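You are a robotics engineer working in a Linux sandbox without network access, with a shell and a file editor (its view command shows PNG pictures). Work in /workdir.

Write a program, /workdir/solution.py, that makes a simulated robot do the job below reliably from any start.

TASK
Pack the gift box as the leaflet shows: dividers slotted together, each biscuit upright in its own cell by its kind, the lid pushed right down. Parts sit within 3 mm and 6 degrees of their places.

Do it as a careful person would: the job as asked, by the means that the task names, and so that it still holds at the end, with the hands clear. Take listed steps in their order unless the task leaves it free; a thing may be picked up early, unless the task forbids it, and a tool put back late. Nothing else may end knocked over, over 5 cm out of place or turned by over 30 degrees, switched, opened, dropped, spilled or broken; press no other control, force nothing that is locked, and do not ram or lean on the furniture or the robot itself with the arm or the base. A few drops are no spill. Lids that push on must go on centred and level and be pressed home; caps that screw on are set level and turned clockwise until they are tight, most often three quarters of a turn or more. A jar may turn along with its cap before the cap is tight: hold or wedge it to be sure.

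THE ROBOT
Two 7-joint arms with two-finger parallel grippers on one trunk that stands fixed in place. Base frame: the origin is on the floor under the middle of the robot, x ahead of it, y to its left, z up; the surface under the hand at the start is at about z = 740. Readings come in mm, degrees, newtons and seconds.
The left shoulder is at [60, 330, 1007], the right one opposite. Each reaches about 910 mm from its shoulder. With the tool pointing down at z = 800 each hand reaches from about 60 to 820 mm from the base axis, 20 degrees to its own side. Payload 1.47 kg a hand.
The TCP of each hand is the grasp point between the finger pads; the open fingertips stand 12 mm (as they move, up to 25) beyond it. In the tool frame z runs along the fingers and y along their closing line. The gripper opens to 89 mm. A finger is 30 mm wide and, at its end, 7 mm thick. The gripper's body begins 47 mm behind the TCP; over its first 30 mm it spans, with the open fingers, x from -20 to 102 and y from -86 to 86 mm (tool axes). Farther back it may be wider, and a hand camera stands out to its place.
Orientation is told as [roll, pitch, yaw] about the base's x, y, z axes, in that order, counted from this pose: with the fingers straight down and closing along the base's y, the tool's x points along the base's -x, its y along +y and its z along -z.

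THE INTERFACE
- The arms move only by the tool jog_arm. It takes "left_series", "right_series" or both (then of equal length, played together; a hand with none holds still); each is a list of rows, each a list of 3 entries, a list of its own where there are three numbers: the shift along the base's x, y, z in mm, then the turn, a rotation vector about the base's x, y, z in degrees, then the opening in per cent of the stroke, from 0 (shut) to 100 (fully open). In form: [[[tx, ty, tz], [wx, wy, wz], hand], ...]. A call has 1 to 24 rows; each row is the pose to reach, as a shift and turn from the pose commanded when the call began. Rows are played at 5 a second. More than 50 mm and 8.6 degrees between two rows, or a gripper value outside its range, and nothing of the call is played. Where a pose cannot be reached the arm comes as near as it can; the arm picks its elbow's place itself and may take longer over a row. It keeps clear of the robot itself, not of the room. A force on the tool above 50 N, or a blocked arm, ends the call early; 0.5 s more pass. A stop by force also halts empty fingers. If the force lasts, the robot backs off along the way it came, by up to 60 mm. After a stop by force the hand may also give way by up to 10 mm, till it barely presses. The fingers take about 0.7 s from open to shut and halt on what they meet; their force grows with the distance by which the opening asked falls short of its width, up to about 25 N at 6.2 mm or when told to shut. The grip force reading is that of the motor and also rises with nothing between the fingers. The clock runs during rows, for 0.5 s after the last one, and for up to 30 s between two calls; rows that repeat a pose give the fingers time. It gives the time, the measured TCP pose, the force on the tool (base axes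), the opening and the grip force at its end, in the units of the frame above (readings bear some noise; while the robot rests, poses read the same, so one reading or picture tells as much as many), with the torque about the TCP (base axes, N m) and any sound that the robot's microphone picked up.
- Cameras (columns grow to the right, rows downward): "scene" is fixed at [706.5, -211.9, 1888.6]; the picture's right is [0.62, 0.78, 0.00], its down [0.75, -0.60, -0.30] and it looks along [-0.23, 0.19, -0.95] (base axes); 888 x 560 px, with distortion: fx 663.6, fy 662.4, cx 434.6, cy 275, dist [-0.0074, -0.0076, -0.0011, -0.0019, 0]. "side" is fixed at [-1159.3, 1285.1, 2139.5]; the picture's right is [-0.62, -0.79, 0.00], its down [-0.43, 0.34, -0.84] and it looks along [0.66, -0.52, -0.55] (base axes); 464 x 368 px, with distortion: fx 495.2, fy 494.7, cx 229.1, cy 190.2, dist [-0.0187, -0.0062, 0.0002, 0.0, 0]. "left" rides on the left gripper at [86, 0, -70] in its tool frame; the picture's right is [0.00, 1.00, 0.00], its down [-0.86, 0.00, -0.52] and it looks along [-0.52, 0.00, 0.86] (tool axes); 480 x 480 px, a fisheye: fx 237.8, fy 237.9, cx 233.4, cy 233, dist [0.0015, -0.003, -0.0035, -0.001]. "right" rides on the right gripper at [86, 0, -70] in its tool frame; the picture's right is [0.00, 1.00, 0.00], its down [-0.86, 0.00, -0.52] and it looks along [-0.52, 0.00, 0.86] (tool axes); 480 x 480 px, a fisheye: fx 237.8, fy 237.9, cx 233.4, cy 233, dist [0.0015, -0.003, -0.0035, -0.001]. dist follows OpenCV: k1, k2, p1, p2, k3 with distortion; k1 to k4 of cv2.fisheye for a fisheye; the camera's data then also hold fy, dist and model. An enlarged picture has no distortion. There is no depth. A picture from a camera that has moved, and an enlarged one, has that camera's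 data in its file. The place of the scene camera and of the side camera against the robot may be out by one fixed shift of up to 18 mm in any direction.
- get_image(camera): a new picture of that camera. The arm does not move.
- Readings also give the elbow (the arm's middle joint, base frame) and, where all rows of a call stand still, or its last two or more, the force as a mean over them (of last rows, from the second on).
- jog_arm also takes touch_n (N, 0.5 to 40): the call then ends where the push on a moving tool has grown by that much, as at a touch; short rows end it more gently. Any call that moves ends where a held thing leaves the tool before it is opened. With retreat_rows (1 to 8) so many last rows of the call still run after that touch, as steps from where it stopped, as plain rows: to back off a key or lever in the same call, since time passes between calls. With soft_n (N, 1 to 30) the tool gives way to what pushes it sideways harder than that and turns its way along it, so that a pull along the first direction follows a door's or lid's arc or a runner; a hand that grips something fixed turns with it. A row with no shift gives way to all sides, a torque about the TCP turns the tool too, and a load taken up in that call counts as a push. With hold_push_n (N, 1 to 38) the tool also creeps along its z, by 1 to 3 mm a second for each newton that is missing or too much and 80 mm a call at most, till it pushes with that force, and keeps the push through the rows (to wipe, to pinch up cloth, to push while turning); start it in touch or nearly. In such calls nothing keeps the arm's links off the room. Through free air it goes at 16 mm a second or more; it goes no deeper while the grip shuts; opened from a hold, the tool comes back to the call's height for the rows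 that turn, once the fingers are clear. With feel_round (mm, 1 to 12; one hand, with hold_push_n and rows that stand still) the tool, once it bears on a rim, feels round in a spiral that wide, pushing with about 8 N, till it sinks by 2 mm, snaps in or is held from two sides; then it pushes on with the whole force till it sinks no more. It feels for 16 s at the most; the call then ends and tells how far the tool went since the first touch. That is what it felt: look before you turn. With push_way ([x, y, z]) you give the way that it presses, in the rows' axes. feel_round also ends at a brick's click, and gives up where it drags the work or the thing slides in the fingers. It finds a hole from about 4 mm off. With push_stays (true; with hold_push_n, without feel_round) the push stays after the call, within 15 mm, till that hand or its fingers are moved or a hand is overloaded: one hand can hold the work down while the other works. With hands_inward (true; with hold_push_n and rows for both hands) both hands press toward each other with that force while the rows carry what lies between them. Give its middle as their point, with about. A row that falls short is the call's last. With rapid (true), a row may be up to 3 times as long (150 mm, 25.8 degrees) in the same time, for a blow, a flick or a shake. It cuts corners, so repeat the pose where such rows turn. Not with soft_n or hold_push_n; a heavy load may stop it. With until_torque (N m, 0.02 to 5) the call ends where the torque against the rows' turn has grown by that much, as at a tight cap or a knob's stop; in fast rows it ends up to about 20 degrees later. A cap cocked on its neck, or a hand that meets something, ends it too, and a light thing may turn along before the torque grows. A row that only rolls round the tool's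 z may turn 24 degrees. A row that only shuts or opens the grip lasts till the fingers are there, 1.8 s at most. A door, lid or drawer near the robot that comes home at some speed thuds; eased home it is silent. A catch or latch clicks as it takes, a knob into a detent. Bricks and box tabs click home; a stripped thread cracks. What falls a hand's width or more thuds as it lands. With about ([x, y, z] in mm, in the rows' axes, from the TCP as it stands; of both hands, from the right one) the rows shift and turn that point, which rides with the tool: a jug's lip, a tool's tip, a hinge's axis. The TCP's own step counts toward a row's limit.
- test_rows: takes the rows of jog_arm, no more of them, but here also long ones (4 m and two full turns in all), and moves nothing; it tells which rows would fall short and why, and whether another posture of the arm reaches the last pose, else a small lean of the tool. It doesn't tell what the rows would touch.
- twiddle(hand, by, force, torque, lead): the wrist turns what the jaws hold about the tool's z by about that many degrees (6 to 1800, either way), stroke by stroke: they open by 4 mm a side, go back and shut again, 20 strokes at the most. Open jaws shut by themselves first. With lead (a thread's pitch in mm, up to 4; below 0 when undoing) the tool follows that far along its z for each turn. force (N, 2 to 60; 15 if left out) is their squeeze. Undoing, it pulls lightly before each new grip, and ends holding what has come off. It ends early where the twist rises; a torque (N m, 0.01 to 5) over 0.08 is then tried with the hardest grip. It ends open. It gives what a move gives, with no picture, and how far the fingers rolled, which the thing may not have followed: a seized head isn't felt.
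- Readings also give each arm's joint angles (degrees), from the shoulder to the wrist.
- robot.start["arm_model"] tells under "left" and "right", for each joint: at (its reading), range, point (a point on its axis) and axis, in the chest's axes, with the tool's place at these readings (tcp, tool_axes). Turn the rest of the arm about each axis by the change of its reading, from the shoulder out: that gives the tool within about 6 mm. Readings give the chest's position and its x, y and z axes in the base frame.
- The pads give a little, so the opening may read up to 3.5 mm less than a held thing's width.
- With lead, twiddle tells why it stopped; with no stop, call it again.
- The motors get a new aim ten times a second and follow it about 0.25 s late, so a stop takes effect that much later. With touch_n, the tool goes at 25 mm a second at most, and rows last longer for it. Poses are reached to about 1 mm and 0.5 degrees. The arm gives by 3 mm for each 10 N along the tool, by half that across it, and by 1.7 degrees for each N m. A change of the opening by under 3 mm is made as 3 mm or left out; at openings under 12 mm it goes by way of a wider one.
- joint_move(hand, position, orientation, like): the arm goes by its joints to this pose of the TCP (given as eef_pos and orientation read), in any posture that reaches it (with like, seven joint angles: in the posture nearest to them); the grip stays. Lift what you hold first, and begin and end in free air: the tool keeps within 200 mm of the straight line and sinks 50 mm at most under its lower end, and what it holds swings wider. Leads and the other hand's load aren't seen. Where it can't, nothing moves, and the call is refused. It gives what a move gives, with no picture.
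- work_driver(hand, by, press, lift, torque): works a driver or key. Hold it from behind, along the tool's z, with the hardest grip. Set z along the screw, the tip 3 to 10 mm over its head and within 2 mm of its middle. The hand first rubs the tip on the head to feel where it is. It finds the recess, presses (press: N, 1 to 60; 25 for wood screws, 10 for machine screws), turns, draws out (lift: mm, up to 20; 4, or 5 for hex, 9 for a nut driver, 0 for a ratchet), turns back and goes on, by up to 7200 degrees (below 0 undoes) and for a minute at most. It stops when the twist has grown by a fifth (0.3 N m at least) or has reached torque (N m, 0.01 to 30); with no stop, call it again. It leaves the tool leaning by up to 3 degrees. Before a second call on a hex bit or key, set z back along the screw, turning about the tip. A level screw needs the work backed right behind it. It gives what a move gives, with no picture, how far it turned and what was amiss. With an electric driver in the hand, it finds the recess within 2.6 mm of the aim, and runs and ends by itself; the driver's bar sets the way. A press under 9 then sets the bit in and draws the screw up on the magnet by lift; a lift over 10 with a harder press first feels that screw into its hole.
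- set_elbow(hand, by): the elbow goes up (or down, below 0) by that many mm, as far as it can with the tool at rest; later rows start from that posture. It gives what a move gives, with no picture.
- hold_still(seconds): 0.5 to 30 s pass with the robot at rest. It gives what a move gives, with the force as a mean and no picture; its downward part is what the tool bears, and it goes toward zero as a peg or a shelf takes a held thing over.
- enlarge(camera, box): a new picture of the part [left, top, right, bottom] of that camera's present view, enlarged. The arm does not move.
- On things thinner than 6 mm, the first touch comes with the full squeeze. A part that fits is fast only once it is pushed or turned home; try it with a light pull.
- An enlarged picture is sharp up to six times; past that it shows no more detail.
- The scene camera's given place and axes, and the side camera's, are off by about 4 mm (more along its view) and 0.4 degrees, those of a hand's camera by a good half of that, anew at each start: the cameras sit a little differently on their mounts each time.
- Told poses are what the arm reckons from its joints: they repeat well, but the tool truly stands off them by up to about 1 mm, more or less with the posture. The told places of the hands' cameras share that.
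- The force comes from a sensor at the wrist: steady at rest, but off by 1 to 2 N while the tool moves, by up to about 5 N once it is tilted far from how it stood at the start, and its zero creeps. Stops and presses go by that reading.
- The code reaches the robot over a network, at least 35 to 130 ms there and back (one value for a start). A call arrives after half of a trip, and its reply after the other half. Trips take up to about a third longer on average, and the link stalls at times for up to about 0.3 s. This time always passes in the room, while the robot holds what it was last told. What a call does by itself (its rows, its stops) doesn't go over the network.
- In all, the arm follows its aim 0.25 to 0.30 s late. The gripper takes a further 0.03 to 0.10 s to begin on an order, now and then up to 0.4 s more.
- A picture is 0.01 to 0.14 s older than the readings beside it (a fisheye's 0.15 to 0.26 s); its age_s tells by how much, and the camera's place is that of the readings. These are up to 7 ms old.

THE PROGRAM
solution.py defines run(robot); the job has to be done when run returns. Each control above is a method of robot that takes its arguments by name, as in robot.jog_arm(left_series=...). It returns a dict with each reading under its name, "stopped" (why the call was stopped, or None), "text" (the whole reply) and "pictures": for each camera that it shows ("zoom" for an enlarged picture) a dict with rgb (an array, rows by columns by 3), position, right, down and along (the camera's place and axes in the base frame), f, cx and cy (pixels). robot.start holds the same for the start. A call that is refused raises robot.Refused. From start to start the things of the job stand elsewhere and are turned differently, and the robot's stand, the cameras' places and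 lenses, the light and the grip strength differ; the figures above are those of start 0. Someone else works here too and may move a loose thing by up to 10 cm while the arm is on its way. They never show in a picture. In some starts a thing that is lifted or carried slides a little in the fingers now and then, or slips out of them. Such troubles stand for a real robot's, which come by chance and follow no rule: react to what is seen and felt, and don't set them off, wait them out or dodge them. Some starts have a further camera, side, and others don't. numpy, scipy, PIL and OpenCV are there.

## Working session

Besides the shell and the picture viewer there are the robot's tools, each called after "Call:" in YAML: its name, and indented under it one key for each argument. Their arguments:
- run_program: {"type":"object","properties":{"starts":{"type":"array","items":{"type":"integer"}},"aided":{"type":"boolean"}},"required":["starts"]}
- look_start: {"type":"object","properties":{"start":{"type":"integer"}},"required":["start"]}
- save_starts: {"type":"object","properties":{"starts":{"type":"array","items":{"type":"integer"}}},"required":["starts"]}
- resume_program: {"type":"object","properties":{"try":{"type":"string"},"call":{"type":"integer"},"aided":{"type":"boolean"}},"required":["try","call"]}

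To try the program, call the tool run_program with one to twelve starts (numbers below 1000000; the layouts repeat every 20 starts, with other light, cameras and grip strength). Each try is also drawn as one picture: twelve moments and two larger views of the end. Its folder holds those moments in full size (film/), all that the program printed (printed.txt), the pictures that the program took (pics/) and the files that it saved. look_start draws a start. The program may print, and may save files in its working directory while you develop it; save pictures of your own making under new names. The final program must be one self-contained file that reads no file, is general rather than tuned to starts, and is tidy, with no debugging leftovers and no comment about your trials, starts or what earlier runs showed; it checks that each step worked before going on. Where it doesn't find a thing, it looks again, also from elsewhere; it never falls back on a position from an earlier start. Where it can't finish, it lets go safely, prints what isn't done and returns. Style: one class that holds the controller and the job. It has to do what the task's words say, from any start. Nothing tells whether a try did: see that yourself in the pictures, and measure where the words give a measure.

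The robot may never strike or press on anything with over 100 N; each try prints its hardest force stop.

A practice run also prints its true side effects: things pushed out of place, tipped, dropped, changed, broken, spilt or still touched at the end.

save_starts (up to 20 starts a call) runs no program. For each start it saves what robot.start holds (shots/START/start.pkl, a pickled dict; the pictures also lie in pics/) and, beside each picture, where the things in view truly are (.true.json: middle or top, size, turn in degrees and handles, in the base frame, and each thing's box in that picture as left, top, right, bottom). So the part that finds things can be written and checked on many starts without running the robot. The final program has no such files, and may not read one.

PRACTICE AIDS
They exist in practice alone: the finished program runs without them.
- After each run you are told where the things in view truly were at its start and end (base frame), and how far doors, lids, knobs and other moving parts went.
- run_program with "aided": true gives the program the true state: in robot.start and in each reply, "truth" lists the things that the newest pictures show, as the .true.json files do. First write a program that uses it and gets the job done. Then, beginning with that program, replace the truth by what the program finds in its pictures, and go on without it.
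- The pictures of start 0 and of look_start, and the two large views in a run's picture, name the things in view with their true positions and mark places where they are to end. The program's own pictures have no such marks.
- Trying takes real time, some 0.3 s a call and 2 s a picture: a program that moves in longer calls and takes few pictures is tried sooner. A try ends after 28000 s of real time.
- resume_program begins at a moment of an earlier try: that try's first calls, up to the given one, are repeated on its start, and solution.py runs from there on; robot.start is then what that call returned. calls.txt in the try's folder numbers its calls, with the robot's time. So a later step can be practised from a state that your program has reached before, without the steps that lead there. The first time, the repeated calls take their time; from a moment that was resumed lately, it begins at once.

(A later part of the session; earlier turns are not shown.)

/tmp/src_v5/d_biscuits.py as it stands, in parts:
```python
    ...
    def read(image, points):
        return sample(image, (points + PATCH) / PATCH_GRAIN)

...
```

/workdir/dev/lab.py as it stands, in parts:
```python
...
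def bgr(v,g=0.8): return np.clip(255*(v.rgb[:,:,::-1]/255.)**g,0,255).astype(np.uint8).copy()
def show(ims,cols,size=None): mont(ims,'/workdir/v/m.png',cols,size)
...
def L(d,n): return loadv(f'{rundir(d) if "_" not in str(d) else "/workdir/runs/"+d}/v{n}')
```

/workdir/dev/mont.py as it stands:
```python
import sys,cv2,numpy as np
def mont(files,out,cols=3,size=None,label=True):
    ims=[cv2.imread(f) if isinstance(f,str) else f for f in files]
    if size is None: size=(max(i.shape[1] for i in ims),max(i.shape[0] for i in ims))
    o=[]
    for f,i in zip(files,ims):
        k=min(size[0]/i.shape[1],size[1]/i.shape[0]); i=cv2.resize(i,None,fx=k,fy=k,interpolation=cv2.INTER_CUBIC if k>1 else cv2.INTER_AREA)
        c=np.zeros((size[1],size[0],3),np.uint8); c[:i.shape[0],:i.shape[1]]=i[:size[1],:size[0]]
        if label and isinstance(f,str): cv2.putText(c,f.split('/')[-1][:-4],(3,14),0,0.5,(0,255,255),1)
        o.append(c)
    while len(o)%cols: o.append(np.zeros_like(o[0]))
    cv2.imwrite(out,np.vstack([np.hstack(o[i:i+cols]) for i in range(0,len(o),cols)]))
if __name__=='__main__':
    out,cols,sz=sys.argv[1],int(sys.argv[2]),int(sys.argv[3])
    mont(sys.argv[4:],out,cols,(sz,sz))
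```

Call:
run_program:
  starts: [155,147,145,153,150,158]
  aided: true

```text
start 155: the program ran to its end; ended at 253 s after 164 calls; force stops 0; side effects: none; picture: runs/028_start155/film.png
truly, at the start (base frame, mm): gift box middle [537.0, -21.0, 761.0], turned -110.0 degrees; long divider middle [291.0, -335.0, 762.0], turned -85.0 degrees; long divider middle [321.0, -332.0, 762.0], turned -85.0 degrees; short divider middle [352.0, -329.0, 762.0], turned -85.0 degrees; short divider middle [383.0, -327.0, 762.0], turned -85.0 degrees; short divider middle [414.0, -324.0, 762.0], turned -85.0 degrees; chocolate sandwich biscuit middle [303.0, 401.0, 766.0], turned -111.0 degrees; vanilla sandwich biscuit middle [319.0, 255.0, 766.0], turned -26.0 degrees; pistachio sandwich biscuit middle [298.0, 137.0, 761.0], turned -19.0 degrees; chocolate sandwich biscuit middle [413.0, 373.0, 766.0], turned 157.0 degrees; vanilla sandwich biscuit middle [410.0, 288.0, 766.0], turned -180.0 degrees; pistachio sandwich biscuit middle [381.0, 164.0, 766.0], turned -50.0 degrees; pistachio sandwich biscuit middle [467.0, 195.0, 766.0], turned -113.0 degrees; vanilla sandwich biscuit middle [486.0, 286.0, 766.0], turned -111.0 degrees; chocolate sandwich biscuit middle [488.0, 485.0, 756.0], turned -165.0 degrees; pistachio sandwich biscuit middle [588.0, 179.0, 766.0], turned 40.0 degrees
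truly, at the end (base frame, mm): gift box middle [537.0, -21.0, 761.0], turned -110.0 degrees; long divider middle [291.0, -335.0, 762.0], turned -85.0 degrees; long divider middle [321.0, -332.0, 762.0], turned -85.0 degrees; short divider middle [357.0, -349.0, 769.0], turned -83.0 degrees; short divider middle [401.0, -240.0, 751.0], turned 2.0 degrees; short divider middle [415.0, -339.0, 762.0], turned -85.0 degrees; chocolate sandwich biscuit middle [303.0, 401.0, 766.0], turned -111.0 degrees; vanilla sandwich biscuit middle [319.0, 255.0, 766.0], turned -26.0 degrees; pistachio sandwich biscuit middle [298.0, 137.0, 761.0], turned -19.0 degrees; chocolate sandwich biscuit middle [413.0, 373.0, 766.0], turned 157.0 degrees; vanilla sandwich biscuit middle [410.0, 288.0, 766.0], turned -180.0 degrees; pistachio sandwich biscuit middle [381.0, 164.0, 766.0], turned -50.0 degrees; pistachio sandwich biscuit middle [467.0, 195.0, 766.0], turned -113.0 degrees; vanilla sandwich biscuit middle [486.0, 286.0, 766.0], turned -111.0 degrees; chocolate sandwich biscuit middle [488.0, 485.0, 756.0], turned -165.0 degrees; pistachio sandwich biscuit middle [588.0, 179.0, 766.0], turned 40.0 degrees

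start 147: the program ran to its end; ended at 260 s after 168 calls; force stops 0; side effects: none; picture: runs/028_start147/film.png
truly, at the start (base frame, mm): gift box middle [506.0, 16.0, 761.0], turned -157.0 degrees; long divider middle [307.0, -261.0, 762.0], turned -91.0 degrees; long divider middle [338.0, -261.0, 762.0], turned -91.0 degrees; short divider middle [369.0, -261.0, 762.0], turned -91.0 degrees; short divider middle [400.0, -262.0, 762.0], turned -91.0 degrees; short divider middle [431.0, -262.0, 762.0], turned -91.0 degrees; chocolate sandwich biscuit middle [303.0, 386.0, 766.0], turned -114.0 degrees; vanilla sandwich biscuit middle [347.0, 301.0, 766.0], turned 32.0 degrees; pistachio sandwich biscuit middle [351.0, 205.0, 766.0], turned 136.0 degrees; chocolate sandwich biscuit middle [437.0, 406.0, 766.0], turned -126.0 degrees; vanilla sandwich biscuit middle [427.0, 290.0, 766.0], turned -178.0 degrees; pistachio sandwich biscuit middle [427.0, 205.0, 766.0], turned -155.0 degrees; pistachio sandwich biscuit middle [503.0, 205.0, 766.0], turned -132.0 degrees; vanilla sandwich biscuit middle [503.0, 290.0, 766.0], turned -109.0 degrees; chocolate sandwich biscuit middle [503.0, 375.0, 766.0], turned -86.0 degrees; pistachio sandwich biscuit middle [609.0, 191.0, 766.0], turned -56.0 degrees
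truly, at the end (base frame, mm): gift box middle [506.0, 16.0, 761.0], turned -157.0 degrees; long divider middle [307.0, -261.0, 762.0], turned -91.0 degrees; long divider middle [338.0, -267.0, 761.0], turned -81.0 degrees; short divider middle [369.0, -261.0, 762.0], turned -91.0 degrees; short divider middle [405.0, -154.0, 764.0], turned -9.0 degrees; short divider middle [431.0, -262.0, 762.0], turned -91.0 degrees; chocolate sandwich biscuit middle [303.0, 386.0, 766.0], turned -114.0 degrees; vanilla sandwich biscuit middle [347.0, 301.0, 766.0], turned 32.0 degrees; pistachio sandwich biscuit middle [351.0, 205.0, 766.0], turned 136.0 degrees; chocolate sandwich biscuit middle [437.0, 406.0, 766.0], turned -126.0 degrees; vanilla sandwich biscuit middle [427.0, 290.0, 766.0], turned -178.0 degrees; pistachio sandwich biscuit middle [427.0, 205.0, 766.0], turned -155.0 degrees; pistachio sandwich biscuit middle [503.0, 205.0, 766.0], turned -132.0 degrees; vanilla sandwich biscuit middle [503.0, 290.0, 766.0], turned -109.0 degrees; chocolate sandwich biscuit middle [503.0, 375.0, 766.0], turned -86.0 degrees; pistachio sandwich biscuit middle [609.0, 191.0, 766.0], turned -56.0 degrees

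start 145: the program ran to its end; ended at 271 s after 170 calls; force stops 0; side effects: none; picture: runs/028_start145/film.png
truly, at the start (base frame, mm): gift box middle [512.0, 45.0, 761.0], turned -81.0 degrees; long divider middle [289.0, -265.0, 762.0], turned -86.0 degrees; long divider middle [320.0, -263.0, 762.0], turned -86.0 degrees; short divider middle [351.0, -261.0, 762.0], turned -86.0 degrees; short divider middle [382.0, -259.0, 762.0], turned -86.0 degrees; short divider middle [413.0, -257.0, 762.0], turned -86.0 degrees; chocolate sandwich biscuit middle [356.0, 442.0, 766.0], turned -129.0 degrees; vanilla sandwich biscuit middle [332.0, 372.0, 766.0], turned -113.0 degrees; pistachio sandwich biscuit middle [338.0, 254.0, 766.0], turned -15.0 degrees; chocolate sandwich biscuit middle [427.0, 425.0, 766.0], turned 159.0 degrees; vanilla sandwich biscuit middle [427.0, 340.0, 766.0], turned -178.0 degrees; pistachio sandwich biscuit middle [427.0, 255.0, 766.0], turned -155.0 degrees; pistachio sandwich biscuit middle [503.0, 255.0, 766.0], turned -132.0 degrees; vanilla sandwich biscuit middle [503.0, 340.0, 766.0], turned -109.0 degrees; chocolate sandwich biscuit middle [535.0, 455.0, 766.0], turned 13.0 degrees; pistachio sandwich biscuit middle [570.0, 204.0, 766.0], turned 1.0 degrees
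truly, at the end (base frame, mm): gift box middle [512.0, 45.0, 761.0], turned -81.0 degrees; long divider middle [290.0, -265.0, 762.0], turned -86.0 degrees; long divider middle [320.0, -263.0, 762.0], turned -86.0 degrees; short divider middle [353.0, -278.0, 762.0], turned -86.0 degrees; short divider middle [401.0, -167.0, 766.0], turned 3.0 degrees; short divider middle [413.0, -257.0, 762.0], turned -86.0 degrees; chocolate sandwich biscuit middle [356.0, 442.0, 766.0], turned -129.0 degrees; vanilla sandwich biscuit middle [332.0, 372.0, 766.0], turned -113.0 degrees; pistachio sandwich biscuit middle [338.0, 254.0, 766.0], turned -15.0 degrees; chocolate sandwich biscuit middle [427.0, 425.0, 766.0], turned 159.0 degrees; vanilla sandwich biscuit middle [427.0, 340.0, 766.0], turned -178.0 degrees; pistachio sandwich biscuit middle [427.0, 255.0, 766.0], turned -155.0 degrees; pistachio sandwich biscuit middle [503.0, 255.0, 766.0], turned -132.0 degrees; vanilla sandwich biscuit middle [503.0, 340.0, 766.0], turned -109.0 degrees; chocolate sandwich biscuit middle [535.0, 455.0, 766.0], turned 13.0 degrees; pistachio sandwich biscuit middle [570.0, 204.0, 766.0], turned 1.0 degrees

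start 153: the program ran to its end; ended at 257 s after 166 calls; force stops 0; side effects: none; picture: runs/028_start153/film.png
truly, at the start (base frame, mm): gift box middle [423.0, 53.0, 761.0], turned 168.0 degrees; long divider middle [255.0, -260.0, 762.0], turned -91.0 degrees; long divider middle [286.0, -261.0, 762.0], turned -91.0 degrees; short divider middle [317.0, -261.0, 762.0], turned -91.0 degrees; short divider middle [348.0, -262.0, 762.0], turned -91.0 degrees; short divider middle [379.0, -263.0, 762.0], turned -91.0 degrees; chocolate sandwich biscuit middle [288.0, 407.0, 766.0], turned 89.0 degrees; vanilla sandwich biscuit middle [287.0, 322.0, 766.0], turned 112.0 degrees; pistachio sandwich biscuit middle [263.0, 230.0, 766.0], turned -109.0 degrees; chocolate sandwich biscuit middle [367.0, 427.0, 766.0], turned -129.0 degrees; vanilla sandwich biscuit middle [372.0, 359.0, 766.0], turned 15.0 degrees; pistachio sandwich biscuit middle [362.0, 236.0, 766.0], turned -156.0 degrees; pistachio sandwich biscuit middle [443.0, 224.0, 766.0], turned -49.0 degrees; vanilla sandwich biscuit middle [439.0, 320.0, 766.0], turned -110.0 degrees; chocolate sandwich biscuit middle [440.0, 405.0, 766.0], turned -87.0 degrees; pistachio sandwich biscuit middle [549.0, 213.0, 766.0], turned 90.0 degrees
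truly, at the end (base frame, mm): gift box middle [423.0, 53.0, 761.0], turned 168.0 degrees; long divider middle [255.0, -260.0, 762.0], turned -91.0 degrees; long divider middle [286.0, -261.0, 762.0], turned -91.0 degrees; short divider middle [317.0, -262.0, 762.0], turned -91.0 degrees; short divider middle [400.0, -173.0, 770.0], turned -2.0 degrees; short divider middle [379.0, -263.0, 762.0], turned -91.0 degrees; chocolate sandwich biscuit middle [288.0, 407.0, 766.0], turned 89.0 degrees; vanilla sandwich biscuit middle [287.0, 322.0, 766.0], turned 112.0 degrees; pistachio sandwich biscuit middle [263.0, 230.0, 766.0], turned -109.0 degrees; chocolate sandwich biscuit middle [367.0, 427.0, 766.0], turned -129.0 degrees; vanilla sandwich biscuit middle [372.0, 359.0, 766.0], turned 15.0 degrees; pistachio sandwich biscuit middle [362.0, 236.0, 766.0], turned -156.0 degrees; pistachio sandwich biscuit middle [443.0, 224.0, 766.0], turned -49.0 degrees; vanilla sandwich biscuit middle [439.0, 320.0, 766.0], turned -110.0 degrees; chocolate sandwich biscuit middle [440.0, 405.0, 766.0], turned -87.0 degrees; pistachio sandwich biscuit middle [549.0, 213.0, 766.0], turned 90.0 degrees

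start 150: the program ran to its end; ended at 264 s after 171 calls; force stops 0; side effects: none; picture: runs/028_start150/film.png
truly, at the start (base frame, mm): gift box middle [581.0, -1.0, 761.0], turned -91.0 degrees; long divider middle [399.0, -296.0, 762.0], turned -90.0 degrees; long divider middle [430.0, -297.0, 762.0], turned -90.0 degrees; short divider middle [461.0, -297.0, 762.0], turned -90.0 degrees; short divider middle [492.0, -297.0, 762.0], turned -90.0 degrees; short divider middle [523.0, -297.0, 762.0], turned -90.0 degrees; chocolate sandwich biscuit middle [451.0, 375.0, 766.0], turned 90.0 degrees; vanilla sandwich biscuit middle [451.0, 290.0, 766.0], turned 113.0 degrees; pistachio sandwich biscuit middle [429.0, 169.0, 766.0], turned -143.0 degrees; chocolate sandwich biscuit middle [537.0, 365.0, 766.0], turned 177.0 degrees; vanilla sandwich biscuit middle [530.0, 270.0, 766.0], turned -110.0 degrees; pistachio sandwich biscuit middle [525.0, 160.0, 766.0], turned 137.0 degrees; pistachio sandwich biscuit middle [597.0, 159.0, 766.0], turned 8.0 degrees; vanilla sandwich biscuit middle [603.0, 290.0, 766.0], turned -109.0 degrees; chocolate sandwich biscuit middle [597.0, 422.0, 766.0], turned 2.0 degrees; pistachio sandwich biscuit middle [705.0, 136.0, 761.0], turned 101.0 degrees
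truly, at the end (base frame, mm): gift box middle [581.0, -1.0, 761.0], turned -91.0 degrees; long divider middle [399.0, -296.0, 762.0], turned -90.0 degrees; long divider middle [430.0, -267.0, 762.0], turned -90.0 degrees; short divider middle [461.0, -296.0, 762.0], turned -90.0 degrees; short divider middle [498.0, -165.0, 764.0], turned 9.0 degrees; short divider middle [523.0, -297.0, 762.0], turned -90.0 degrees; chocolate sandwich biscuit middle [451.0, 375.0, 766.0], turned 90.0 degrees; vanilla sandwich biscuit middle [451.0, 290.0, 766.0], turned 113.0 degrees; pistachio sandwich biscuit middle [429.0, 169.0, 766.0], turned -143.0 degrees; chocolate sandwich biscuit middle [537.0, 365.0, 766.0], turned 177.0 degrees; vanilla sandwich biscuit middle [530.0, 270.0, 766.0], turned -110.0 degrees; pistachio sandwich biscuit middle [525.0, 160.0, 766.0], turned 137.0 degrees; pistachio sandwich biscuit middle [597.0, 159.0, 766.0], turned 8.0 degrees; vanilla sandwich biscuit middle [603.0, 290.0, 766.0], turned -109.0 degrees; chocolate sandwich biscuit middle [597.0, 422.0, 766.0], turned 2.0 degrees; pistachio sandwich biscuit middle [705.0, 136.0, 761.0], turned 101.0 degrees

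start 158: the program ran to its end; ended at 281 s after 174 calls; force stops 0; side effects: none; picture: runs/028_start158/film.png
truly, at the start (base frame, mm): gift box middle [477.0, -34.0, 761.0], turned -92.0 degrees; long divider middle [347.0, -303.0, 762.0], turned -95.0 degrees; long divider middle [378.0, -306.0, 762.0], turned -95.0 degrees; short divider middle [409.0, -308.0, 762.0], turned -95.0 degrees; short divider middle [439.0, -311.0, 762.0], turned -95.0 degrees; short divider middle [470.0, -313.0, 762.0], turned -95.0 degrees; chocolate sandwich biscuit middle [379.0, 419.0, 766.0], turned 135.0 degrees; vanilla sandwich biscuit middle [386.0, 304.0, 766.0], turned 14.0 degrees; pistachio sandwich biscuit middle [366.0, 152.0, 766.0], turned 40.0 degrees; chocolate sandwich biscuit middle [455.0, 349.0, 766.0], turned 16.0 degrees; vanilla sandwich biscuit middle [464.0, 288.0, 766.0], turned -180.0 degrees; pistachio sandwich biscuit middle [461.0, 203.0, 766.0], turned -157.0 degrees; pistachio sandwich biscuit middle [537.0, 200.0, 766.0], turned -134.0 degrees; vanilla sandwich biscuit middle [540.0, 285.0, 766.0], turned -111.0 degrees; chocolate sandwich biscuit middle [527.0, 404.0, 766.0], turned 4.0 degrees; pistachio sandwich biscuit middle [613.0, 198.0, 766.0], turned -65.0 degrees
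truly, at the end (base frame, mm): gift box middle [477.0, -34.0, 761.0], turned -92.0 degrees; long divider middle [347.0, -303.0, 762.0], turned -95.0 degrees; long divider middle [379.0, -287.0, 762.0], turned -95.0 degrees; short divider middle [409.0, -308.0, 762.0], turned -95.0 degrees; short divider middle [447.0, -203.0, 765.0], turned -6.0 degrees; short divider middle [470.0, -313.0, 762.0], turned -95.0 degrees; chocolate sandwich biscuit middle [379.0, 419.0, 766.0], turned 135.0 degrees; vanilla sandwich biscuit middle [386.0, 304.0, 766.0], turned 14.0 degrees; pistachio sandwich biscuit middle [366.0, 152.0, 766.0], turned 40.0 degrees; chocolate sandwich biscuit middle [455.0, 349.0, 766.0], turned 16.0 degrees; vanilla sandwich biscuit middle [464.0, 288.0, 766.0], turned -180.0 degrees; pistachio sandwich biscuit middle [461.0, 203.0, 766.0], turned -157.0 degrees; pistachio sandwich biscuit middle [537.0, 200.0, 766.0], turned -134.0 degrees; vanilla sandwich biscuit middle [540.0, 285.0, 766.0], turned -111.0 degrees; chocolate sandwich biscuit middle [527.0, 404.0, 766.0], turned 4.0 degrees; pistachio sandwich biscuit middle [613.0, 198.0, 766.0], turned -65.0 degrees
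```

```bash
cd /workdir && cat runs/028_start155/sc.txt; for s in 147 145 153 150 158; do cut -c1-3 runs/028_start$s/sc.txt | tr -d ' ' | tr '\n' ' '; echo; done; grep "seek_frame v[0-9]* True" runs/027_start153/log.txt | cut -c1-100 | head -14; cat > /tmp/t.py <<'E'
exec(open('/workdir/dev/lab.py').read())
ims=[cv2.resize(bgr(L('027_start153',n))[:380,80:480],None,fx=1.6,fy=1.6,interpolation=cv2.INTER_CUBIC) for n in (73,74,75)]
show(ims,3)
E
python3 /tmp/t.py
```

```text
A 0 z 751.0 791.0 791.0 F 0.3 0.1 w 0.0 
B 0 z 751.0 775.0 775.0 F 0.3 5.5 w 0.0 
C 0 z 751.0 791.6 791.4 F 2.6 -0.1 w 0.0 
D 1 z 751.0 775.2 775.0 F 4.7 5.2 w 23.9 
E 1 z 751.0 775.0 775.0 F 2.6 5.4 w 23.9 
A 0 z 751.0 775.1 776.1 F -0.1 2.4 w 0.0 
B 0 z 751.0 791.1 791.1 F 0.3 0.0 w 0.0 
C 1 z 751.0 775.1 775.0 F 2.6 3.4 w 23.9 
D 0 z 751.0 791.2 791.1 F 4.3 0.0 w 0.0 
E 1 z 751.0 775.2 775.0 F 4.4 4.0 w 23.9 
A 0 z 751.0 784.6 785.7 F -0.2 -0.1 w 0.0 
B 0 z 751.0 775.1 775.1 F 1.0 1.0 w 23.9 
C 0 z 751.0 790.7 789.6 F -0.1 -0.2 w 0.0 
D 1 z 751.0 774.8 774.7 F 4.7 5.7 w 23.9 
E 0 z 751.0 784.0 783.5 F 2.2 -0.1 w 0.0 
A0 B0 C0 D1 E0 A1 B0 C1 D1 E1 A0 B1 C0 D1 E1 
A0 B1 C0 D1 E1 A1 B0 C1 D0 E1 A0 B1 C0 D1 E1 
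A0 B1 C0 D1 E0 A1 B0 C1 D0 E1 A0 B1 C0 D1 E0 
A1 B1 C1 D1 E0 A0 B1 C0 D1 E0 A1 B0 C1 D0 E1 
A1 B0 C1 D1 E1 A0 B1 C0 D1 E1 A1 B0 C1 D1 E1 
  52.9   seek_frame v11 True 750.00 = T(496.5 -267.1 746.9|88.7 t0.4)
  79.8   seek_frame v16 True 750.00 = T(498.4 -266.3 747.9|88.2 t0.6)
 105.5   seek_frame v21 True 750.00 = T(496.7 -266.4 747.6|88.8 t0.4)
 110.7   seek_frame v22 True 750.00 = T(496.0 -266.6 747.4|88.8 t0.8)
 143.6   seek_frame v28 True 750.00 = T(495.7 -265.4 748.1|88.7 t0.4)
 149.7   seek_frame v29 True 750.00 = T(495.9 -267.0 747.3|88.7 t0.7)
 155.9   seek_frame v30 True 750.00 = T(495.7 -267.0 749.4|88.7 t0.3)
 196.5   seek_frame v38 True 750.00 = T(495.6 -266.6 747.1|88.9 t0.5)
 230.1   seek_frame v43 True 750.00 = T(479.7 -291.7 747.4|88.9 t0.4)
 261.2   seek_frame v49 True 750.00 = T(479.2 -292.3 747.5|89.0 t0.3)
 295.3   seek_frame v54 True 750.00 = T(480.8 -291.9 747.8|88.9 t0.4)
 318.4   seek_frame v59 True 750.00 = T(480.6 -291.3 747.9|88.8 t0.4)
 323.1   seek_frame v60 True 750.00 = T(480.3 -291.5 747.9|88.9 t0.8)
 356.8   seek_frame v65 True 750.00 = T(481.4 -291.1 747.5|88.9 t0.2)
```

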